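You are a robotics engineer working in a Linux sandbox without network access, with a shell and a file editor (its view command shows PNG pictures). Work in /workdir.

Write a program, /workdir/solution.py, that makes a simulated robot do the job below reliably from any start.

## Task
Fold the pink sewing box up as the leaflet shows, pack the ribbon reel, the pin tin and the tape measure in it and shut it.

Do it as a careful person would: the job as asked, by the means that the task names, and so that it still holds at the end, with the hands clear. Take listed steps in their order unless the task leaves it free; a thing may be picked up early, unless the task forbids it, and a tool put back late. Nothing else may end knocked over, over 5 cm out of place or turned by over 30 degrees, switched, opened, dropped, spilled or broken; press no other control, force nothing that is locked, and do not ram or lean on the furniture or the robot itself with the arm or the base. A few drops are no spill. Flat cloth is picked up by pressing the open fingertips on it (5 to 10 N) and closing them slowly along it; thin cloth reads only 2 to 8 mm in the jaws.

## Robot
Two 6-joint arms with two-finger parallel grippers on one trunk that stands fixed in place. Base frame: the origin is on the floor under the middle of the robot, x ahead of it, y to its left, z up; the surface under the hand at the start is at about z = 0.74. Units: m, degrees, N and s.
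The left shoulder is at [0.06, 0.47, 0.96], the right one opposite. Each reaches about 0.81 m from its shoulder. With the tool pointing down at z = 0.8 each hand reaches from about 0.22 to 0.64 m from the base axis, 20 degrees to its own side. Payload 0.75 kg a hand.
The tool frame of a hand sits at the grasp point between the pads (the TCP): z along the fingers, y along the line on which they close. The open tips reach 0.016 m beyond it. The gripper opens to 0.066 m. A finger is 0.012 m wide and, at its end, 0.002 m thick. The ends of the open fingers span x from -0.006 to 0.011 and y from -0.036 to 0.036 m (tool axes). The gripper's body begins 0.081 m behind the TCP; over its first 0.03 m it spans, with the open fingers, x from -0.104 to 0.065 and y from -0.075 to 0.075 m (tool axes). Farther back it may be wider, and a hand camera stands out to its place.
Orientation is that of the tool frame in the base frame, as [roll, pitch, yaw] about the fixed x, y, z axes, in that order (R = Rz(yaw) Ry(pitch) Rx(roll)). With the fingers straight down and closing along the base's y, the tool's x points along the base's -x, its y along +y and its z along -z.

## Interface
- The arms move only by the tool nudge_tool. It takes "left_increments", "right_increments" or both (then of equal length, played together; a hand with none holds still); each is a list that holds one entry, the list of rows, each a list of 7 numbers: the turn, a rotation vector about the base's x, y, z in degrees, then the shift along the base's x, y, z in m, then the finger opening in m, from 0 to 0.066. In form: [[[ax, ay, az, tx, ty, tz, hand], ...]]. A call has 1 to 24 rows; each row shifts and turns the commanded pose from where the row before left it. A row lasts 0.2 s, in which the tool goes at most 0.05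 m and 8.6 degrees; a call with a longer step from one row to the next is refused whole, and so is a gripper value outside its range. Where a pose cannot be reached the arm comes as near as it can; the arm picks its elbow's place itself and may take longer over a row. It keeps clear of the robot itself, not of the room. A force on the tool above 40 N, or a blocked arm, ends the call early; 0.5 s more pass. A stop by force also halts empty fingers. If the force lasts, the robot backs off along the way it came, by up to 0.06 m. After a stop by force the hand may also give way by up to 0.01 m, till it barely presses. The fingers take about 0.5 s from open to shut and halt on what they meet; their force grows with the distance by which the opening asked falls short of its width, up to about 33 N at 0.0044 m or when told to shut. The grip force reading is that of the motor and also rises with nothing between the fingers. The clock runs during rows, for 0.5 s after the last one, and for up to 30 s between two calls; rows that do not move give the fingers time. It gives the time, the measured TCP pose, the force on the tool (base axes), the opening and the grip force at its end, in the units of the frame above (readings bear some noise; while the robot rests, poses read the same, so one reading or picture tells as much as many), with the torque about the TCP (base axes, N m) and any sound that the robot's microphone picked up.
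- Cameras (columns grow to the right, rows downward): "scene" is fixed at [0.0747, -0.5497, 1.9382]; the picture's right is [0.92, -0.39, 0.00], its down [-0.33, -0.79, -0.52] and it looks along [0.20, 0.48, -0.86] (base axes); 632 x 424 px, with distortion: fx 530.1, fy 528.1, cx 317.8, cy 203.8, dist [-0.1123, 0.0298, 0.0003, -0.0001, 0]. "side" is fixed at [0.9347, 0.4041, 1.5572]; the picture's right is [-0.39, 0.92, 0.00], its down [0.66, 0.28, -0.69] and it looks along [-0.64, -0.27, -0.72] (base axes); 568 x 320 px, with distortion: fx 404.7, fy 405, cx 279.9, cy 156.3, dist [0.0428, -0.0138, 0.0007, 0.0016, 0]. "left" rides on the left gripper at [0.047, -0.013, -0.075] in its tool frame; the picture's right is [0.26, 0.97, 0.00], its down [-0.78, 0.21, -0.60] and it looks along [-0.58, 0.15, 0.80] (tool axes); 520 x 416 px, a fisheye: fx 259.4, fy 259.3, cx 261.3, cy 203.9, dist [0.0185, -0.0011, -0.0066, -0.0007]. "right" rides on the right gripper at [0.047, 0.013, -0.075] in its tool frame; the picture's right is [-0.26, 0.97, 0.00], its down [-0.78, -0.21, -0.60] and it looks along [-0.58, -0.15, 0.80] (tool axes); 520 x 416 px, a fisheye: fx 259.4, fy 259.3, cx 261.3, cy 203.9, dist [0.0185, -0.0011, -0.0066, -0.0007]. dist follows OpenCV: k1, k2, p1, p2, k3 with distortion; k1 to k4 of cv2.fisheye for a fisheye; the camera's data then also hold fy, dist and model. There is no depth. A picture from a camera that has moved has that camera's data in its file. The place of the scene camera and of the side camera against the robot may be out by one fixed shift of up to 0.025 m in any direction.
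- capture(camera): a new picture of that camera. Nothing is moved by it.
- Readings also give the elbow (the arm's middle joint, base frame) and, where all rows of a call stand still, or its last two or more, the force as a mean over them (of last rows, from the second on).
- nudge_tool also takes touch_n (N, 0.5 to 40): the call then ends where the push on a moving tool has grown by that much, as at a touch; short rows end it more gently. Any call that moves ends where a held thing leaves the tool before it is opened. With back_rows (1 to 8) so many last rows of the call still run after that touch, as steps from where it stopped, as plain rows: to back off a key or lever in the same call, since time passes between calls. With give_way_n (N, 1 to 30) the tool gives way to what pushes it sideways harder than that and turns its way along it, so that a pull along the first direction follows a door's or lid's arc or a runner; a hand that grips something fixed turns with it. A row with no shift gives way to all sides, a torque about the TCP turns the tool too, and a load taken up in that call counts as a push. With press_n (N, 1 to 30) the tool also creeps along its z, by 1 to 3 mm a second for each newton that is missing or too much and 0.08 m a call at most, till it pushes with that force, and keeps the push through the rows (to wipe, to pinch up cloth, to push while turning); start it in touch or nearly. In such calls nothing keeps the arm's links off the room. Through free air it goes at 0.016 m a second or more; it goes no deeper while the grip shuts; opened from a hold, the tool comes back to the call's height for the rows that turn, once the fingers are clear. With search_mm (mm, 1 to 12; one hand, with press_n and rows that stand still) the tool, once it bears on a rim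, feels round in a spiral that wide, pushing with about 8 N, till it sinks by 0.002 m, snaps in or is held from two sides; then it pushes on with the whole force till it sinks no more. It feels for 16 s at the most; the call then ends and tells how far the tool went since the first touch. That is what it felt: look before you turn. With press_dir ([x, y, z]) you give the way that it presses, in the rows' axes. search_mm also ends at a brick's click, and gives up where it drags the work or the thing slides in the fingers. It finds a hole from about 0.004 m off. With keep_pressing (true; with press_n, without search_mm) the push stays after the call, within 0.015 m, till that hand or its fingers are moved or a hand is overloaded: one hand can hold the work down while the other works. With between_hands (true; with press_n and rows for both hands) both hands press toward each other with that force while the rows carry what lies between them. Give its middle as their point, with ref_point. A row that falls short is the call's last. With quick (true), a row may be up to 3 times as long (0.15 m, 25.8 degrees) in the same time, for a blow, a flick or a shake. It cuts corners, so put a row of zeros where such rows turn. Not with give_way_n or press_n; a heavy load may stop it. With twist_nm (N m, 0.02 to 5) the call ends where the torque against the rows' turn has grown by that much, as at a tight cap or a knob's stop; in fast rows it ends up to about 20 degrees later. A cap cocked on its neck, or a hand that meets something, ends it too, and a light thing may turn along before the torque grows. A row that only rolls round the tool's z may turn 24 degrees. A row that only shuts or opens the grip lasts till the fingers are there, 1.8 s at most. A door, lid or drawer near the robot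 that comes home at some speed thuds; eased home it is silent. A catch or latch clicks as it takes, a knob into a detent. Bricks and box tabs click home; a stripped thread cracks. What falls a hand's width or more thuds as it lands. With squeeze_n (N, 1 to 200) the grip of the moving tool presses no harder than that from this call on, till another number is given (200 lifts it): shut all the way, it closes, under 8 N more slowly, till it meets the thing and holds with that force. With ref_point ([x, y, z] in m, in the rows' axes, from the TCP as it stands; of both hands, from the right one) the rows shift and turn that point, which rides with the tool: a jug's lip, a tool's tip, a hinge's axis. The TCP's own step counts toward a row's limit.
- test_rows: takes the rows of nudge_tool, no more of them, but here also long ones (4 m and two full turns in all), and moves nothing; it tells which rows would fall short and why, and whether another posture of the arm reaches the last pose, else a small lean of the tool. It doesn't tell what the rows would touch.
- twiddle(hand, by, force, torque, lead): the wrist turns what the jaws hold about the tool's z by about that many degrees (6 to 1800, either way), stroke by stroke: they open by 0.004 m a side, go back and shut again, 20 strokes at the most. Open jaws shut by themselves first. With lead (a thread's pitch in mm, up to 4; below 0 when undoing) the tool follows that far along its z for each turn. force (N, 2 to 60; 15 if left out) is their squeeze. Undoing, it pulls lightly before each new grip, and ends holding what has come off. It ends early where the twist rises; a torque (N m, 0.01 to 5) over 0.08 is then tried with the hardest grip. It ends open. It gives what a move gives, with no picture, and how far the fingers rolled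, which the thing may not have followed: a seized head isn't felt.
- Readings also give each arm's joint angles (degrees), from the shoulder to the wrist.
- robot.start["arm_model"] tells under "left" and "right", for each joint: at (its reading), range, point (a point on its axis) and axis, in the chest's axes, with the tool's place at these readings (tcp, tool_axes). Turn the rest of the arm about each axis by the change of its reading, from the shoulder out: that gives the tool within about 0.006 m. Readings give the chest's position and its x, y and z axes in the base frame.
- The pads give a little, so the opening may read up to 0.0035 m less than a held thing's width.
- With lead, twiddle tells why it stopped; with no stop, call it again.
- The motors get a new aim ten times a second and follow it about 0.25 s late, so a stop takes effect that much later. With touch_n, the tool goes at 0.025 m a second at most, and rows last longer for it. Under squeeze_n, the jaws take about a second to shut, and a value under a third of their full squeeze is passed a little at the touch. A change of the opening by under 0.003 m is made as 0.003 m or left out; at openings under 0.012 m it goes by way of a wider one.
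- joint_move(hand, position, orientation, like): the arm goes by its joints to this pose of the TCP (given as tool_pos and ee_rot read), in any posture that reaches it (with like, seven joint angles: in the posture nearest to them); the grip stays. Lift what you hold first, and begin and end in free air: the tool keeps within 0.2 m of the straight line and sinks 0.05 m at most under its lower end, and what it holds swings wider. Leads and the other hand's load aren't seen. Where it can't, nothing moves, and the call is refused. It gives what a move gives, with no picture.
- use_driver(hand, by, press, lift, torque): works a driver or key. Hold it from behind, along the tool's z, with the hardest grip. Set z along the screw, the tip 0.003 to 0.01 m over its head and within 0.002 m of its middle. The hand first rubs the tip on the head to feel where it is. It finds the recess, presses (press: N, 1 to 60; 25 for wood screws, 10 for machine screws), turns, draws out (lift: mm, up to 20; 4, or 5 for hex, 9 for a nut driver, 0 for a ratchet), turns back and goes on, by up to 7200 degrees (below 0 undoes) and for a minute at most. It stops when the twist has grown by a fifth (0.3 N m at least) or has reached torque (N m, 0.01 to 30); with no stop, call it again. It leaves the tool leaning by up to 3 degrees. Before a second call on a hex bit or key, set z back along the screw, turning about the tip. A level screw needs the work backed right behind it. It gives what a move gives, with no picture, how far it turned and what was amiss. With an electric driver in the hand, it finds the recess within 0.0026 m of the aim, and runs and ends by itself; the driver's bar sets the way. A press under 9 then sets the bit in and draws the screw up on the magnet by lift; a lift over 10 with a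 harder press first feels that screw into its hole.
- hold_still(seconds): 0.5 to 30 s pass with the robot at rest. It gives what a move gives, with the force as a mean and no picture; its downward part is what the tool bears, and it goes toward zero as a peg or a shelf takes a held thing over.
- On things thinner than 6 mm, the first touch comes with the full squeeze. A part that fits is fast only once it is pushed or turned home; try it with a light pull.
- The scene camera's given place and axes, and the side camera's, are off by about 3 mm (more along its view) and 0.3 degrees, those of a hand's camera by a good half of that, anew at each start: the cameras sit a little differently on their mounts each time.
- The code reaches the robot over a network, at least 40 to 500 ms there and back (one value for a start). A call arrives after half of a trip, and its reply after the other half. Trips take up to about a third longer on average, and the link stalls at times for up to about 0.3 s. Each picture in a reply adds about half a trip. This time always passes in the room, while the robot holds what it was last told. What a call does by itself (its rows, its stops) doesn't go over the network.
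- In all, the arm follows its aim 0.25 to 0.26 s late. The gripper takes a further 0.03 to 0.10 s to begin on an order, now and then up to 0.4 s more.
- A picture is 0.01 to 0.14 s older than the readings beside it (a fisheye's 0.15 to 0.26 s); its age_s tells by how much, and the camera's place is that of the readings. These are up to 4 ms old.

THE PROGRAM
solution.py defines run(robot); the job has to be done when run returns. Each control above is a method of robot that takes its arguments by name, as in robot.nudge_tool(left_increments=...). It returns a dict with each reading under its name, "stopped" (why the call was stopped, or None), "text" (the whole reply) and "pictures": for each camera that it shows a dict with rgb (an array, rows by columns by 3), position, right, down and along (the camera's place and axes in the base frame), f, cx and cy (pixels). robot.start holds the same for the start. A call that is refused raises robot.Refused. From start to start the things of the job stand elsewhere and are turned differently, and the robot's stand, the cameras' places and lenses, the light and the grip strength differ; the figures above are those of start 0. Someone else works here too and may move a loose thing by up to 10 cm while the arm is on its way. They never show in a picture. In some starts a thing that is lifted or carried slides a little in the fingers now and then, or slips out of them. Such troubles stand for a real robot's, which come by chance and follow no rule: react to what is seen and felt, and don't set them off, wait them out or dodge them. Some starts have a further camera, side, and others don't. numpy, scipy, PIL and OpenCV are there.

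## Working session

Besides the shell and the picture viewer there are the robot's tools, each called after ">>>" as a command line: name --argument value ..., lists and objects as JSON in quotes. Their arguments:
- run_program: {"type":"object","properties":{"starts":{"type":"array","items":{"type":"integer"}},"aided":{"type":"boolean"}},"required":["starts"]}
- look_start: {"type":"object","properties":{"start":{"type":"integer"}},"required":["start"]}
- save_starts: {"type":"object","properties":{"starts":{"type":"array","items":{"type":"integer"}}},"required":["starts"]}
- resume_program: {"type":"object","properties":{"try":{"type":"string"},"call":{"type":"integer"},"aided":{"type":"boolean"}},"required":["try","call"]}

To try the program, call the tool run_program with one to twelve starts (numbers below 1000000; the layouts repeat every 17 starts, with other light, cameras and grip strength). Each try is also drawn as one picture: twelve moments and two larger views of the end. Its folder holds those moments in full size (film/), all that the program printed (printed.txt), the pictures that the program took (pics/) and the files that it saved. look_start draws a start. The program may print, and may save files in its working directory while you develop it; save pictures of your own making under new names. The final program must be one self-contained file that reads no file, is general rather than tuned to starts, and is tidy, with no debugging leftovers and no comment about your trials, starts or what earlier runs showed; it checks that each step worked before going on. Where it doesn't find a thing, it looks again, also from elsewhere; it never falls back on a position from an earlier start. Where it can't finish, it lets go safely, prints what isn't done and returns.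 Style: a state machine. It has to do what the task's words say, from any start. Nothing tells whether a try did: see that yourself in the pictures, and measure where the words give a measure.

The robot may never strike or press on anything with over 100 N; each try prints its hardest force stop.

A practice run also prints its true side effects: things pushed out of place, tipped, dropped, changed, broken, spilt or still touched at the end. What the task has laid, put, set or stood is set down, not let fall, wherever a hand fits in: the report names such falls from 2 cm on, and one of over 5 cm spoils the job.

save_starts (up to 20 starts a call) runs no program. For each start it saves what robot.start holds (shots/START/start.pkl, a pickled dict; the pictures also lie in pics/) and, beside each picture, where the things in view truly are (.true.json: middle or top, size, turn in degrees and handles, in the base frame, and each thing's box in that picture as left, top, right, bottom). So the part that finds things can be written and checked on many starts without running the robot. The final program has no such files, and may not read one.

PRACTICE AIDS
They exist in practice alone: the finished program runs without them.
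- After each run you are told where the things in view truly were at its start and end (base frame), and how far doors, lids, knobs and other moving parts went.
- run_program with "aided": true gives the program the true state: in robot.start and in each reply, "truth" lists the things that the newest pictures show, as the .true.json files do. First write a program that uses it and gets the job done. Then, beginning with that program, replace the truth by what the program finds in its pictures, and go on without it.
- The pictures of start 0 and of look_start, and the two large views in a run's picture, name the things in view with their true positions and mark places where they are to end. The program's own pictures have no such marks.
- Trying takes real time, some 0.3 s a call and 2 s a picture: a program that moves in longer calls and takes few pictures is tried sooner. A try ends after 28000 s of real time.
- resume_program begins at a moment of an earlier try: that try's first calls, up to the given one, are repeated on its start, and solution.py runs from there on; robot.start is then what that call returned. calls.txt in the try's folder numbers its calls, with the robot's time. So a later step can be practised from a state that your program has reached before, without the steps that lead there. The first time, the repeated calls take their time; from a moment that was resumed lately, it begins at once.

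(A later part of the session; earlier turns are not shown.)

```bash
cd /workdir; cat dev/lib0.py dev/kinlib.py dev/model.py dev/ctl.py
```

```text
import numpy as np, cv2, pickle, time
from scipy.spatial.transform import Rotation as Rot
np.set_printoptions(precision=4, suppress=True, linewidth=200)
def unit(v):
    v=np.asarray(v,float); return v/np.linalg.norm(v)
def rv(v): return Rot.from_rotvec(v).as_matrix()
def logm(R): return Rot.from_matrix(R).as_rotvec()
def rpy(a): return Rot.from_euler('xyz',a,degrees=True).as_matrix()
def frame(z,y):
    z=unit(z); y=unit(np.asarray(y,float)-z*np.dot(y,z)); return np.stack([np.cross(y,z),y,z],1)
class Rig:
    def __init__(s,robot):
        s.r=robot; s.last=robot.start; s.log=[]
        s.cmd={h:s.read(h) for h in ('left','right')}
        s.grip={h:min(0.066,max(0,s.last[h+'_opening'])) for h in ('left','right')}
        s.truth={}
        s.note(robot.start)
    def note(s,rep):
        for t in rep.get('truth',[]) or []:
            if isinstance(t,dict): s.truth[t['name']]=t
    def read(s,h): return np.array(s.last[h+'_tool_pos']),rpy(s.last[h+'_ee_rot'])
    def rows(s,h,poses,step,turn):
        p,R=s.cmd[h]; out=[]; g=s.grip[h]
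        for w in poses:
            p2=p if w[0] is None else np.asarray(w[0],float); R2=R if w[1] is None else w[1]
            if len(w)>2: g=w[2]
            d=p2-p; a=np.degrees(logm(R2@R.T))
            n=max(1,int(np.ceil(max(np.linalg.norm(d)/step,np.linalg.norm(a)/turn)-1e-6)))
            out+=[[*(a/n),*(d/n),g]]*n; p,R=p2,R2
        return [[float(x) for x in r] for r in out]
    def move(s,left=None,right=None,step=0.03,turn=7,still=0,**kw):
        rows={h:s.rows(h,w,step,turn) for h,w in (('left',left),('right',right)) if w}
        n=max(len(r) for r in rows.values())+still
        for h,r in rows.items(): r+=[[0]*6+[r[-1][6]]]*(n-len(r))
        for i in range(0,n,24):
            rep=s.r.nudge_tool(**{h+'_increments':[r[i:i+24]] for h,r in rows.items()},**kw)
            s.last=rep; s.note(rep)
            for h,r in rows.items():
                p,R=s.cmd[h]
                for q in r[i:i+24]: p=p+q[3:6]; R=rv(np.radians(q[:3]))@R
                s.cmd[h]=(p,R); s.grip[h]=q[6]
            if rep['stopped']:
                print('  STOPPED',rep['stopped']); break
        return rep
    def show(s,tag,hands=('left','right')):
        for h in hands:
            p,R=s.read(h); c,C=s.cmd[h]
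            print(f"{tag} t={s.last['time_s']} {h[0]} p",p,'err',np.round((p-c)*1000,1),np.round(np.degrees(logm(R@C.T)),1),'F',s.last[h+'_wrist_force'],'q',s.last[h+'_joint angles'],'o',s.last[h+'_opening'])
    def snap(s,cam,tag=''):
        rep=s.r.capture(camera=cam); s.note(rep)
        s.log.append(dict(tag=tag,cam=cam,pic=rep['pictures'][cam],last={k:v for k,v in s.last.items() if k not in('pictures','arm_model')},truth=rep.get('truth'),cmd=dict(s.cmd)))
        return rep
    def save(s): pickle.dump(s.log,open('log.pkl','wb'))
    def angles(s,tag=''):
        print(tag,{n[16:]:t['now'] for n,t in s.truth.items() if 'now' in t}, s.truth['pink sewing box']['centre'], s.truth['pink sewing box']['yaw'],s.truth['pink sewing box']['tilt'])
SIDE={'left':-1.0,'right':1.0}
def Rz(a): c,s=np.cos(a),np.sin(a); return np.array([[c,-s,0],[s,c,0],[0,0,1.]])
def Ry(a): c,s=np.cos(a),np.sin(a); return np.array([[c,0,s],[0,1.,0],[-s,0,c]])
def Rx(a): c,s=np.cos(a),np.sin(a); return np.array([[1.,0,0],[0,c,-s],[0,s,c]])
def shoulder(h): return np.array([0.06,-0.47*SIDE[h],0.96])
def chain(h,q):
    s=SIDE[h]; S=shoulder(h)
    R1=Rz(s*q[0]); R2=R1@Ry(q[1]); E=S+R2@[0.0596,0,0.3]; R3=R2@Ry(q[2]); W=E+R3@[0,0,0.3]
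    R4=R3@Rz(s*q[3]); R5=R4@Ry(q[4]); R=R5@Rz(s*q[5]); P=W+R[:,2]*0.1998
    A=np.array([[0,0,s],R1[:,1],R1[:,1],s*R3[:,2],R4[:,1],s*R[:,2]]); O=np.array([S,S,E,W,W,W])
    return P,R,A,O
def fk(h,q): return chain(h,q)[:2]
def jac(h,q):
    P,R,A,O=chain(h,q); return np.vstack([np.cross(A,P-O).T,A.T])
def ik(h,P,R,near=None):
    s=SIDE[h]; W=P-R[:,2]*0.1998-shoulder(h); q0=np.arctan2(W[1],W[0]); r=np.hypot(W[0],W[1]); d=np.linalg.norm(W)
    a=np.hypot(0.0596,0.3); b=0.3; off=np.arctan2(0.0596,0.3)
    c=(d*d-a*a-b*b)/(2*a*b)
    if c>1: return None
    e=np.arccos(max(c,-1)); q1=np.arctan2(r,W[2])-np.arctan2(b*np.sin(e),a+b*np.cos(e))-off; q2=e+off
    M=(Rz(q0)@Ry(q1+q2)).T@R
    out=[]
    for f in (1,-1):
        q4=f*np.arccos(np.clip(M[2,2],-1,1)); q3=np.arctan2(f*M[1,2],f*M[0,2]); q5=np.arctan2(f*M[2,1],-f*M[2,0])
        out.append(np.array([s*q0,q1,q2,s*q3,q4,s*q5]))
    if near is None: return out[0]
    return min(out,key=lambda q:np.abs(q-near).sum())
def qread(rep,h):
    q=np.radians(np.delete(rep[h+'_joint angles'],2)); r=ik(h,np.array(rep[h+'_tool_pos']),rpy(rep[h+'_ee_rot']),q)
    return q if r is None or np.abs(r-q).max()>0.01 else r
def mirrored(half): return half+[(-u,v) for u,v in half[::-1]]
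# name: parent, point on the crease, direction in which the panel leaves it, outline (flat, mm)
PANELS={'base':(None,(0,0),(0,0),mirrored([(91.5,-96.5),(91.5,96.5)])),
 'front':('base',(0,-96.5),(0,-1),mirrored([(93,-145.7),(93,-96.5)])),
 'top':('front',(0,-145.7),(0,-1),mirrored([(89.5,-152.4),(89.5,-145.7)])),
 'inner':('top',(0,-152.4),(0,-1),mirrored([(86.8,-200.5),(89.3,-152.4)])),
 'back':('base',(0,96.5),(0,1),mirrored([(93,96.5),(93,146.2)])),
 'lid':('back',(0,146.2),(0,1),mirrored([(86,146.2),(86,329)])),
 'flap':('lid',(0,329),(0,1),mirrored([(81,329),(70,370.5)]))}
for k in (1,-1):
    for name,parent,at_,out,poly in (('side','base',(91.5,0),(1,0),[(91.5,-93.2),(141,-93.2),(141,93.2),(91.5,93.2)]),
        ('fear',('side',k),(0,-93.2),(0,-1),[(95,-152.6),(129.5,-152.6),(139.4,-133),(139.4,-93.2),(95,-93.2)]),
        ('bear',('side',k),(0,93.2),(0,1),[(94,93.2),(139,93.2),(139,130),(129,150),(94,150)]),
        ('wing','lid',(86,0),(1,0),[(86,150),(90,151),(104,160),(113,170),(121,183),(126.5,197),(126.5,307),(86,323.5)])):
        PANELS[name,k]=(parent,(k*at_[0],at_[1]),(k*out[0],out[1]),[(k*u,v) for u,v in poly[::k]])
def fold(name,ang):
    """rotation and shift (mm) that take a panel from the flat blank to its place"""
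    parent,p,out,_=PANELS[name]
    if parent is None: return np.eye(3),np.zeros(3)
    R0,t0=fold(parent,ang); R=rv(np.radians(ang.get(name,0))*np.cross([*out,0],[0,0,1])); p=np.array([*p,1.5])
    return R0@R,R0@(p-R@p)+t0
def spot(name,ang,u,v,z=1.5): R,t=fold(name,ang); return R@[u,v,z]+t
def filled(poly,st=7):
    P=np.array(poly,np.float32); lo,hi=P.min(0),P.max(0); G=np.stack(np.meshgrid(*[np.linspace(a,b,int((b-a)/st)+2) for a,b in zip(lo,hi)]),-1).reshape(-1,2)
    G=G[[cv2.pointPolygonTest(P,(float(a),float(b)),True)>-1 for a,b in G]]; return np.c_[G,np.full(len(G),1.5)]
FILLED={n:filled(p[3]) for n,p in PANELS.items()}
def box_cloud(g,skip=()):
    P=np.vstack([FILLED[n]@R.T+t for n in PANELS if n not in skip for R,t in [fold(n,g.ang)]]); return g.c+P[P[:,2]>9]@g.B.T/1000
def friction(h,q):
    """half-width of each joint's dead band and its sag under gravity (rad)"""
    P,R,A,O=chain(h,q); S,E,W=O[0],O[2],O[3]; parts=[((S+E)/2,0.8,1),((E+W)/2,1.2,2),(W+0.08*R[:,2],1.0,5)]
    G=np.array([sum(m*np.cross(c-O[j],[0,0,-9.81])@A[j] for c,m,k in parts if k>=j) for j in range(6)])
    return np.radians([0.12,0.45+0.078*abs(G[1]),0.42,0.16,0.24,0.18]),np.radians([0,-0.148,-0.08,-0.3,-0.25,0])*G
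STIFF=np.array([94.,265.,227.,60.,60.,40.])
TIP=np.array([0,0,0.016])
_out=open('out.txt','w')
def P_(*a,**k):
    print(*a,file=_out,**k); _out.flush()
import re
class Fault(Exception): pass
class Arm:
    def __init__(s,h,rep):
        s.h=h; s.off=np.zeros(6); s.q=qread(rep,h); s.cmd=fk(h,s.q); s.qc=s.q.copy(); s.s=np.zeros(6); s.bp=np.zeros(3); s.bR=np.eye(3)
        s.qt=s.q.copy(); s.F=np.zeros(3); s.grip=float(np.clip(rep[h+'_opening'],0,0.066))
    def pose(s,q=None):
        p,R=fk(s.h,(s.q if q is None else q)+s.off); return p+R@TIP,R
    def goal(s): return s.pose(s.qt)
    def resync(s): s.qt=s.q.copy()
    def solve(s,p,R,near=None):
        q=ik(s.h,p-R@TIP,R)
        if q is None: raise RuntimeError(f'{s.h} out of reach {p}')
        return q-s.off
    def plan(s,ways,step,turn):
        p,R=s.goal(); F=s.F; qt=s.qt; st=s.s.copy(); qm=s.q.copy() if not F.any() or ways[0].get('track') else s.qt.copy(); cp,cR=s.cmd; g=s.grip; out=[]
        for index,w in enumerate(ways):
            p2=w.get('p',p); R2=w.get('R',R); F2=np.asarray(w.get('F',F),float); g0=g; g=w.get('g',g); a=logm(R2@R.T); q0=qt; q2=s.solve(p2,R2)
            if p2[2]-abs(R2[2,1])*g/2-abs(R2[2,0])*0.006<TABLE-0.006: raise Fault('below the table')
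            n=max(1,w.get('n',1),int(np.ceil(max(np.linalg.norm(p2-p)/w.get('step',step),np.degrees(max(np.linalg.norm(a),0.6*np.abs(q2-q0).max()))/turn)-1e-6)))
            for k in range(1,n+1):
                t=k/n; qt=q0+t*(q2-q0) if w.get('joints') else s.solve(p+t*(p2-p),rv(t*a)@R); Fk=F+t*(F2-F)
                d=qt-qm; dead=np.radians(0.04); mv=np.abs(d)>dead; st=np.where(mv,np.sign(d),st); qm=np.where(mv,qt,qm)
                play,sag=friction(s.h,qt); qc=qt+play*st+sag+jac(s.h,qt)[:3].T@Fk/STIFF; np_,nR=fk(s.h,qc); np_=np_+s.bp; nR=nR@s.bR
                dp=np_-cp; da=np.degrees(logm(nR@cR.T)); m=int(np.ceil(max(np.linalg.norm(dp)/0.049,np.linalg.norm(da)/8.5,1e-9)))
                for i in range(m): out.append(([float(x) for x in (*(da/m),*(dp/m),g0+(g-g0)*t)],qt,st,Fk,qc,(np_,nR),index))
                cp,cR=np_,nR
            p,R,F=p2,R2,F2
        return out
class Rig:
    def __init__(s,robot):
        s.r=robot; s.last=robot.start; s.log=[]; s.truth={}; s.worst=[]; s.ang={}; s.note(robot.start)
        s.arm={h:Arm(h,s.last) for h in ('left','right')}
    def note(s,rep):
        fresh={t['name']:t for t in rep.get('truth',[]) or []}; s.truth.update(fresh); b='pink sewing box'
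        if b+' lid' in fresh and b+' back wall' not in fresh and b in fresh and b+' back wall' in s.truth:
            d=Rz(np.radians(fresh[b]['yaw'])).T@(np.array(fresh[b+' lid']['pivot'])-fresh[b]['centre']); s.truth[b+' back wall']=dict(s.truth[b+' back wall'],now=float(np.degrees(np.arctan2(d[2],d[1]-0.0965))))
    def move(s,left=None,right=None,step=0.025,turn=6,still=0,**kw):
        pl={h:s.arm[h].plan(w,step,turn) for h,w in (('left',left),('right',right)) if w}
        n=max(len(r) for r in pl.values())+still
        for r in pl.values(): r+=[([0.]*6+[r[-1][0][6]],*r[-1][1:])]*(n-len(r))
        for i in range(0,n,24):
            if s.mock: s.r.r.plan={h:[x[1] for x in r[i:i+24]] for h,r in pl.items()}
            rep=s.r.nudge_tool(**{h+'_increments':[[x[0] for x in r[i:i+24]]] for h,r in pl.items()},**kw)
            s.last=rep; s.note(rep)
            for h,r in pl.items():
                a=s.arm[h]; row,a.qt,a.s,a.F,a.qc,a.cmd,_=r[i:i+24][-1]; a.grip=row[6]
            for h,a in s.arm.items(): a.q=qread(rep,h)
            tail=rep['text'].split('chest axes')[1].split('\n',1)[1:]
            tail=[t for t in (tail[0].split('\n') if tail else []) if not t.startswith('stops so far')]
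            if tail: P_('   TEXT',tail)
            if rep['stopped']:
                P_('   STOP',rep['stopped'])
                for a in s.arm.values(): a.cmd=fk(a.h,a.q)
                for h in pl: s.arm[h].resync(); s.arm[h].grip=float(np.clip(rep[h+'_opening'],0,0.066))
                if 'left the tool' not in rep['text']: raise Fault(rep['stopped'])
                row=i+int(re.search(r'stopped in row (\d+)',rep['text'])[1])-1
                return s.move(**{h:dict(left=left,right=right)[h][pl[h][min(row,n-1)][6]:] if h in pl else [{}] for h in s.arm},step=step,turn=turn,still=still,**kw)
        return rep
    def learn(s,h):
        a=s.arm[h]; play,sag=friction(h,a.q); p,R=fk(h,a.q+play*a.s+sag); a.bp=a.cmd[0]-p; a.bR=R.T@a.cmd[1]
    def go(s,left=None,right=None,**kw):
        s.move(left,right,still=1,**kw)
        if s.mock: return
        hs=[h for h,w in (('left',left),('right',right)) if w]
        for it in range(2):
            bad=[]
            for h in hs:
                s.learn(h); a=s.arm[h]
                if np.linalg.norm(a.pose()[0]-a.goal()[0])>0.0012: bad.append(h)
            if not bad: break
            s.move(**{h:[{}] for h in bad},still=1)
    def show(s,tag,hands=('left','right')):
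        for h in hands:
            a=s.arm[h]; p,R=a.pose(); c,C=a.goal(); B=s.B
            P_(f"{tag} t={s.last['time_s']} {h[0]} p",np.round(B.T@(p-s.c)*1000,1),'err',np.round(B.T@(p-c)*1000,1),np.round(np.degrees(logm(R@C.T)),1),'F',np.round(B.T@s.last[h+'_wrist_force'],1),'q',np.degrees(a.q).round().astype(int),'o',s.last[h+'_opening'])
    def snap(s,cam,tag=''):
        rep=s.r.capture(camera=cam); s.note(rep)
        s.log.append(dict(tag=tag,cam=cam,pic=rep['pictures'][cam],last={k:v for k,v in s.last.items() if k not in('pictures','arm_model')},truth=rep.get('truth'),off={h:a.off for h,a in s.arm.items()}))
        return rep
    def save(s): pickle.dump(s.log,open('log.pkl','wb'))
    def angles(s,tag=''):
        b=s.truth['pink sewing box']
        P_('  ',tag,{''.join(w[0] for w in n[16:].split())+('d' if n.endswith('lid') else ''):round(t['now'],1) for n,t in s.truth.items() if 'now' in t and abs(t['now'])>0.5},b['centre'],b['yaw'],b['tilt'])
    def boxframe(s): s.c,s.B=box_pose(s.truth['pink sewing box'])
    def W(s,u,v,z): return s.c+s.B@np.array([u,v,z])/1000
    def O(s,tilt,az,roll):
        """fingers lean `tilt` from straight down with the wrist toward azimuth az; roll 0: closing along v, fisheye on the -u side"""
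        az=np.radians(az)
        return s.B@rv(np.radians(tilt)*np.array([-np.sin(az),np.cos(az),0]))@Rz(np.radians(roll))@np.diag([-1.,1,-1])
OFF9={'left':np.radians([-0.07,-0.34,0.16,0.93,-0.6,1.8]),'right':np.radians([0.27,-0.58,0.86,-1.54,-0.9,2.34])}

def at(p,R,y=0,x=0): return dict(p=p-R@np.array([x,y,0])/1000,R=R)

from scipy.spatial import cKDTree
def block(x,y,z,st=14):
    G=np.stack(np.meshgrid(*[np.linspace(*r,max(2,int((r[1]-r[0])/st)+1)) for r in (x,y,z)]),-1).reshape(-1,3)
    return G[sum((G[:,i]==r[0])|(G[:,i]==r[1]) for i,r in enumerate((x,y,z)))>1]
BODY=np.vstack([block((-35,30),(-76,76),(88,125)),block((-112,-35),(-24,24),(112,160)),block((30,65),(-25,25),(85,125)),block((-32,32),(-32,32),(125,250))])
FING=np.array([(x*(6+21*min(z,57)/57),y*(2+24*min(z,57)/57),z) for z in range(0,90,12) for x in (-1,0,1) for y in (0,1)])
def cloud(p,R,gap):
    F=FING+[0,gap*500,0]; return p+(np.vstack([BODY,F,F*[1,-1,1]])*[1,1,-1]/1000)@R.T
def margins(h,p,R,gap,tree=None,off=np.zeros(6),box=None):
    q=ik(h,p-R@TIP,R)
    if q is None: return {'reach':-99}
    q=np.degrees(q-off); C=cloud(p,R,gap)
    m=dict(reach=(0.572-np.linalg.norm(p-0.216*R[:,2]-shoulder(h)))*1000,q1=(65-q[1])*4,sing=(q[4]-12)*2,q4=(122-q[4])*2,roll=170-max(abs(q[3]),abs(q[5])),
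        table=(C[:len(BODY),2].min()-TABLE)*1000-4,platform=np.maximum(C[:,0]-0.175,C[:,2]-0.833).min()*1000)
    if tree is not None: m['hand']=tree.query(C,distance_upper_bound=0.06)[0].min()*1000-14
    if box is not None:
        O=chain(h,np.radians(q))[3]
        m['box']=box.query(C,distance_upper_bound=0.06)[0].min()*1000-4; m['forearm']=box.query(np.linspace(O[2],O[3],10),distance_upper_bound=0.1)[0].min()*1000-45
    return m
def choose(g,h,options,poses,avoid=None,cap=10,tag='',skip=()):
    """option = (cost,*args); the one whose poses keep the best margins wins"""
    tree=None if avoid is None else cKDTree(np.vstack([cloud(*k) for k in avoid])); best=(-1e9,)
    box=box_cloud(g,skip); box=cKDTree(box) if len(box) else None
    for o in sorted(options,key=lambda o:o[0]):
        if cap-o[0]<=best[0]: break
        m=(cap,'ok')
        for k in poses(*o[1:]):
            m=min(m,min((v,n) for n,v in margins(h,*k,tree,g.arm[h].off,box).items()))
            if m[0]-o[0]<=best[0]: break
        if m[0]-o[0]>best[0]: best=(m[0]-o[0],m,o[1:])
    P_('  choose',tag,h,np.round(best[2],1),round(best[1][0]),best[1][1]); g.worst.append((round(best[1][0]),best[1][1],tag))
    if best[1][0]<-4: raise Fault(f'no room for {tag}')
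    return best[2]
```

```bash
cd /workdir; cat dev/steps.py dev/devrig.py
```

```text
rad=np.radians
def lean(g,h,p,tmin=0,az=None,r=0.55):
    """fisheye-down attitude with the least lean (>= tmin) that keeps p in reach"""
    d=g.B.T@(shoulder(h)-p); az=np.degrees(np.arctan2(d[1],d[0])) if az is None else az
    for t in range(tmin,49):
        R=g.O(t,az,az-180)
        if np.linalg.norm(p-0.216*R[:,2]-shoulder(h))<r: break
    return R
def up(g,h,z=0.90):
    p,R=g.arm[h].goal(); return dict(p=np.array([p[0],p[1],max(z,p[2])]),F=np.zeros(3))
def tipuv(g,h,y=0,x=0): p,R=g.arm[h].pose(); return g.B.T@(p+R@np.array([x,y,0])/1000-g.c)*1000
def check(g,t=''):
    c,B=box_pose(g.truth['pink sewing box']); P_('   est',t,(g.c[:2]*1000).round(1),round(np.degrees(np.arctan2(g.B[1,0],g.B[0,0])),1)); g.angles()
def calibrate(g):
    cal=g.cal=Calib(g); sc,x,y,yaw=locate_blank([g.r.start['pictures']['scene']]); cal.moved(x,y,yaw)
    for h in g.arm: cal.look(h,'start')
    g.mark('cal')
    for (lp,lt,la,lr),(rp,rt,ra,rr) in [(((0.36,0.30,0.98),5,120,-70),((0.36,-0.10,0.96),20,-120,60)),(((0.36,0.24,0.90),35,110,-70),((0.36,-0.06,0.88),35,-115,10)),(((0.36,0.18,0.92),25,150,20),((0.36,-0.16,0.90),35,-100,110)),(((0.38,0.28,0.92),20,90,80),((0.33,-0.20,1.0),10,-130,40))]:
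        def pose(p,t,az,roll): return dict(p=np.array(p)+[np.clip(g.c[0],0.38,0.44)-0.40,0,0],R=g.B.T@g.O(t,az,roll))
        g.move(left=[pose(lp,lt,la,lr)],right=[pose(rp,rt,ra,rr)],step=0.04,turn=8,still=2)
        for h in g.arm: cal.look(h,'cal')
    for h in g.arm: P_(h,np.degrees(cal.x[h][:6]).round(2),(cal.x[h][6:9]*1000).round(1),np.degrees(cal.x[h][9:]).round(2))
    P_('res',cal.res[27:].std().round(2)) if not g.mock else 0
    check(g)
def survey(g,keep=None):
    g.move(left=[up(g,'left',HIGH),dict(p=np.array([g.c[0]-0.02,g.c[1]+0.17,0.95]),R=g.B.T@g.O(10,110,-80),g=0.066,joints=True)],step=0.04,turn=8,still=2)
    g.cal.look('left','survey',keep); check(g)
def drag(g,goal,N=10):
    for it in range(3):
        cur=g.cal.boxes[-1].copy(); d=np.array(goal)-cur
        if np.hypot(*d[:2])<0.008 and abs(d[2])<rad(2.5): return
        def world(b,t): return np.array([*(cur[:2]+t*d[:2]),TABLE])+Rz(cur[2]+t*d[2])@np.array([*b,0])/1000
        cands=[b for b in ((0,0),(0,-60),(30,200),(30,290)) if min(world(b,t)[0] for t in (0,1))>0.27]
        b=max(cands,key=lambda b:np.linalg.norm(world(b,1)-world(b,0))-0.004*np.any(b))
        p0,p1=world(b,0),world(b,1); far=max((p0,p1),key=lambda p:np.linalg.norm(p-shoulder('left'))); R=lean(g,'left',far,0,r=0.53); Z=np.array([0,0,0.001]); e=unit(p1-p0)
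        g.mark(f'drag {b}')
        arrive(g,'left',dict(p=p0+16*Z,R=R),0.066)
        g.move(left=[dict(p=p0+3*Z,step=0.005),dict(F=[0,0,-N],n=2)],still=1); q0,R0=g.arm['left'].pose()
        g.move(left=[dict(p=world(b,t)+3*Z,R=Rz(t*d[2])@R,F=0.5*N*e-[0,0,N],step=0.01) for t in (0.25,0.5,0.75,1)],turn=2,still=1); g.show('dragged',['left'])
        g.move(left=[dict(F=[0,0,-N/2]),dict(p=p1+30*Z,F=[0,0,0])]); 
        g.cal.moved(*goal); survey(g)
Z=np.array([0,0,1.]); OTHER={'left':'right','right':'left'}; HIGH=0.87
def dirn(az): return np.array([np.cos(rad(az)),np.sin(rad(az)),0])
def key(w,gap): return w['p'],w['R'],gap
def above(w,z=HIGH,**k): return dict(p=np.array([*w['p'][:2],max(z,w['p'][2])]),R=w['R'],**k)
def parked(g,h):
    s=SIDE[h]; return dict(p=np.array([0.38,g.c[1]+0.30 if s<0 else -0.30,0.95]),R=g.B.T@g.O(8,-110*s,70*s),joints=True)
def park(g,*hands):
    g.move(**{h:route(g,h,parked(g,h),g.arm[h].grip,HIGH) for h in hands},step=0.045,turn=8)
def route(g,h,w,gap,low=0.84):
    a=g.arm[h]; o=g.arm[OTHER[h]]; box=box_cloud(g); box=cKDTree(box) if len(box) else None; tree=cKDTree(cloud(*o.pose(),o.grip)); best=(-1e9,)
    for z in np.arange(low,1.09,0.04):
        try: q0,q1=[a.solve(k['p'],k['R']) for k in (dict(up(g,h,z),R=a.goal()[1]),above(w,z))]
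        except RuntimeError: continue
        m=min(v for t in np.linspace(0,1,9)[1:-1] for n,v in margins(h,*a.pose(q0+t*(q1-q0)),max(gap,a.grip),tree,a.off,box).items() if n in('table','platform','hand','box','forearm'))
        best=max(best,(min(m,15),-z))
        if m>=15: break
    g.worst.append((round(best[0]),'route',g.r.n)); z=-best[1]
    return [up(g,h,z),above(w,z,g=gap,joints=True),w]
def arrive(g,h,w,gap,z=0.84): g.go(**{h:route(g,h,w,gap,z)},step=0.04,turn=8)
def release(g,h):
    p,R=g.arm[h].goal(); g.move(**{h:[dict(F=[0,0,0],n=2),dict(p=p+0.02*Z,step=0.008),above(dict(p=p,R=R))]})
def hold(g,h,spots,gap,avoid=None,N=20,skip=()):
    def pose(u,v,t,az): return at(g.W(u,v,3),g.O(t,az,az-180),0,6*(t>0))
    d=g.B.T@(shoulder(h)-g.c); az0=np.degrees(np.arctan2(d[1],d[0]))
    w=pose(*choose(g,h,[(2*i+abs(t-20)*0.08+abs(a)*0.04,u,v,t,az0+a) for i,(u,v) in enumerate(spots) for t in range(0,50,6) for a in range(-60,61,15)],lambda *o:[key(pose(*o),gap)],avoid,tag='hold',skip=skip))
    arrive(g,h,dict(w,p=w['p']+0.014*Z),gap); g.move(**{h:[dict(w,step=0.005),dict(F=-3*Z)]},still=1)
    a=g.arm[h]; a.qt=a.solve(np.array([*w['p'][:2],a.pose()[0][2]-0.001]),w['R']); g.move(**{h:[dict(F=-N*Z,n=2)]},still=1); g.show('hold',[h])
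class Edge:
    """one fingertip at an edge of the card that faces azimuth az; s is measured outward from the edge"""
    def __init__(e,g,h,spots,az,out,track,tag='edge',skip=()):
        e.g,e.h=g,h; e.D=g.B@dirn(az); e.dz=0; e.ds=0; e.axis=np.cross(Z,e.D); e.az=az
        def poses(*o): e.setup(*o); return [key(e.at(*sz),0.066) for sz in track]
        opts=[(i+abs(o-out)*0.4+(12-min(o,12))*0.5+abs(t-20)*0.06,u,v,o,t,side) for i,(u,v) in enumerate(spots) for o in (out+8,out,out-4,out-8,out-12) if o>2 for t in range(0,50,4) for side in (1,-1)]
        e.keys=poses(*choose(g,h,opts,poses,tag=tag,skip=skip))
    def setup(e,u,v,out,t,side):
        e.u,e.v=u,v; e.P=e.g.W(u,v,0); e.out,e.t=out,t; e.azs=e.az+90*side; e.y=33*np.sign(e.att(out)[:,1]@e.D); e.x=6*(t>0)
    def att(e,out): return rv(rad(out)*e.axis)@e.g.O(e.t,e.azs,e.azs-180)
    def at(e,s,z,out=None,**k): return dict(at(e.P+((s+e.ds)*e.D+(z+e.dz)*Z)/1000,e.att(e.out if out is None else out),e.y,e.x),**k)
    def arc(e,L,th,r,N,T=0,**k):
        a=rad(th); return e.at(r*np.cos(a)+1.5*np.sin(a)-L,1.5+r*np.sin(a)-1.5*np.cos(a),F=-N*e.D+T*(np.cos(a)*Z-np.sin(a)*e.D),**k)
    def ramp(e,L,th,d,N,**k):
        a,o=rad(th),rad(e.out); return e.at(L*np.cos(a)-L-d*np.sin(o),1.5+L*np.sin(a)-d*np.cos(o),F=-N*e.D+1.5*(np.cos(a)*Z-np.sin(a)*e.D),**k)
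    def now(e):
        p,R=e.g.arm[e.h].pose(); d=(p+R@np.array([e.x,e.y,0])/1000-e.P)*1000; return np.array([d@e.D-e.ds,d[2]-e.dz])
    def move(e,ways,brace=None,**k):
        o=OTHER[e.h]; more={} if brace is None else {o:[dict(F=brace*e.D+e.g.arm[o].F[2]*Z,n=3)]}
        return e.g.move(**{e.h:ways},**more,still=1,**k)
    def land(e,s=10):
        arrive(e.g,e.h,e.at(s,14),0.066); e.g.move(**{e.h:[e.at(s,-3,step=0.004)]},still=2); e.dz=e.now()[1]; e.say('down')
    def say(e,t): P_(t,e.now().round(1),'dz',round(e.dz,1),'F',np.round(e.g.B.T@e.g.last[e.h+'_wrist_force']),end=' '); e.g.angles()
def precrease(g,sg,N=8,top=28):
    """one hand lifts the edge on side sg; the other holds the opposite flap"""
    h='left' if sg>0 else 'right'; L=232.5; g.mark(f'precrease {sg}'); park(g,h)
    e=Edge(g,h,[(sg*141,sg*v) for v in (20,40,60)],90-90*sg,16,[(10,0),(-28,110)]); hold(g,OTHER[h],[(-sg*110,e.v)],0.008,e.keys); e.land()
    e.move([e.at(10,0,F=-2*Z),e.at(0,0,step=0.003),e.at(0,0,F=-N*e.D-Z,n=3)],brace=0.6*N); e.say('push'); e.ds=e.now()[0]
    e.move([e.arc(L,th,L,N,step=0.005) for th in (3,7,12)]); e.say(12)
    e.move([e.arc(L,th,L,N,step=0.008) for th in (16,20,24,top)]+[dict(n=8)]); e.say(top)
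    e.move([e.arc(L,th,L,N/2,step=0.015) for th in (22,15,8)]+[e.at(10,28,F=[0,0,0]),e.at(10,110)],brace=0); e.say('off')
    release(g,OTHER[h]); g.angles()
def side(g,sg,N=7,secs=7):
    h='left' if sg>0 else 'right'; L=49.5; g.mark(f'side {sg}'); park(g,h)
    e=Edge(g,h,[(sg*141,sg*v) for v in (20,40,60)],90-90*sg,16,[(10,0),(-45,38),(-78,23),(-23,120)]); hold(g,OTHER[h],[(-sg*u,-sg*v) for u,v in ((0,50),(25,50),(25,65),(45,65))],0.04,e.keys); e.land()
    e.move([e.at(10,0,F=-2*Z),e.at(-5,0,step=0.003,F=-3*e.D-Z)],brace=0.5*N); e.say('in')
    e.move([e.arc(L,th,r,n,t,step=0.005) for th,r,n,t in ((15,42,N,2),(30,40,N,4),(45,38,5,4))]); e.say(45)
    e.move([e.arc(L,th,r,n,4,step=0.007) for th,r,n in ((60,37,3),(75,36,1),(90,36,0),(110,36,0),(125,36,0))]); e.say(125)
    e.move([e.arc(L,th,36,0,5,step=0.006) for th in (135,142)]); e.say(142); g.r.hold_still(seconds=secs); g.snap(h,'held'); g.angles('held')
    e.move([e.arc(L,th,38,0,step=0.012) for th in (125,100,75,60)]+[e.at(-23,70),e.at(-23,120)],brace=0); e.say('off')
    release(g,OTHER[h]); g.ang['side',sg]=80
def finger(R,gap=0,which=(1,-1),step=2):
    P=np.array([(x*(6+21*min(z,57)/57),k*(gap*500+y*(2+24*min(z,57)/57)),-z) for z in range(0,60,step) for x in (-1,1) for y in (0,1) for k in which]); return P@R.T
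def ear_pose(g,name,R,th,r=40,z=30):
    """closed fingertips against the outer face of an ear that stands at th"""
    sg=name[1]; sv=1 if name[0]=='bear' else -1; A,t=fold(name,{**g.ang,('side',sg):g.ang['side',sg]+3*(th<90),name:th}); A=g.B@A
    p=g.W(*t)+A@[sg*(91.5+z),sv*(93.2+r),0]/1000; F=finger(R)@A; F=F[(sg*F[:,0]<47-z)&(sv*F[:,1]<57-r)]
    return dict(p=p-A[:,2]*F[:,2].max()/1000,R=R)
def ears(g,sv,top=142,secs=6,held=False):
    h='left' if sv>0 else 'right'; g.mark(f'ears {sv}'); park(g,h); names=[('bear' if sv>0 else 'fear',k) for k in (1,-1)]; att={}; keys=[]
    d=g.B.T@(shoulder(h)-g.c); az0=np.degrees(np.arctan2(d[1],d[0]))
    for n in names:
        def poses(t,a,roll): R=g.O(t,az0+a,az0+a-180+roll); return [key(ear_pose(g,n,R,th),0) for th in (-18,60,top)]
        o=choose(g,h,[(abs(t-12)*0.1+abs(a)*0.02+abs(roll)*0.01,t,a,roll) for t in range(0,46,5) for a in range(-60,61,15) for roll in (0,45,-45)],poses,holder(g) if held else None,tag='ear',skip=(n,('side',n[1])))
        k=poses(*o); att[n]=k[0][1]; keys+=k
    if not held: hold(g,OTHER[h],[(u,-sv*v) for u,v in ((0,45),(0,60),(20,45),(-20,45),(0,30),(20,25))],0.04,keys,N=14)
    for n in names:
        def f(th,**k): return dict(ear_pose(g,n,att[n],th),**k)
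        t0=g.ang.get(n,0); arrive(g,h,f(t0-18),0,z=0.84); g.move(**{h:[f(th,step=0.012) for th in np.linspace(t0,top,11)]},still=1); g.show('ear',[h]); g.angles(); g.r.hold_still(seconds=secs)
        ways=[f(th,step=0.025) for th in np.linspace(top,55,5)]
        g.move(**{h:ways+[above(ways[-1],0.84)]},still=1); g.angles('off'); g.ang[n]=88
    if not held: release(g,OTHER[h])
def square(g,sg,top=96):
    g.mark(f'square {sg}'); h='left'; n=('side',sg)
    def grip(v,t,flip,th,back=0,**k):
        d=np.array([-sg*np.cos(rad(t)),-np.sin(rad(t)),0]); return on_panel(g,n,{n:th},sg*116-back*d[0],v-back*d[1],0,d,flip,**k)
    o=choose(g,h,[(abs(t-15)*0.1+abs(v)*0.02,v,t,f) for v in (0,-30,30) for t in range(0,36,5) for f in (1,-1)],lambda *o:[key(grip(*o,th),0.035) for th in (82,top)],tag='square',skip=(n,))
    arrive(g,h,grip(*o,82,40),0.035); g.move(left=[grip(*o,82,step=0.012),dict(g=0,n=3)],still=2); say(g,h,'pinched')
    g.move(left=[grip(*o,top,F=-4*Z,n=3)],still=3); say(g,h,'twisted'); g.move(left=[grip(*o,88,F=[0,0,0]),dict(g=0.035,n=3),grip(*o,88,40)],still=1); g.angles('off')
import base64,copy
class Counted:
    def __init__(s,r,n): s.r=r; s.n=n; s.start=r.start; s.Refused=r.Refused
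    def __getattr__(s,k):
        f=getattr(s.r,k)
        def call(*a,**kw): s.n+=1; return f(*a,**kw)
        return call
_Rig=Rig
class Rig(_Rig):
    def __init__(s,robot):
        s.states={}; s.mock=getattr(robot,'mock',None) is True; s.cal=None; st=pickle.loads(base64.b64decode(RESUME)) if RESUME else None
        if st and 'left_tool_pos' not in robot.start: robot.start.update(st['last'])
        super().__init__(Counted(robot,st['n'] if st else 0))
        if st:
            for h in s.arm: s.arm[h].__dict__.update(st['arm'][h])
            s.c,s.B=st['c'],st['B']; s.ang=st.get('ang',{}); s.dz=st.get('dz',{}); s.cal=Calib(s); s.cal.__dict__.update(st['cal']); s.truth={**st['truth'],**s.truth}
    def keep(s): s.states[s.r.n]=copy.deepcopy(dict(n=s.r.n,ang=s.ang,dz=getattr(s,'dz',{}),cal={k:v for k,v in s.cal.__dict__.items() if k not in('g','PN')} if s.cal else None,arm={h:a.__dict__ for h,a in s.arm.items()},c=getattr(s,'c',None),B=getattr(s,'B',None),truth=s.truth,last={k:v for k,v in s.last.items() if k not in('pictures','arm_model','truth')}))
    def move(s,*a,**k): r=super().move(*a,**k); s.keep(); return r
    def mark(s,t):
        s.keep(); P_('== call',s.r.n,t)
        if s.mock: s.r.r.tag=t; s.r.r.OFF.update({h:a.off for h,a in s.arm.items()})
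    def save(s):
        if s.mock: print([w for w in s.worst if w[0]<8])
        super().save(); pickle.dump(s.states,open('states.pkl','wb'))
```

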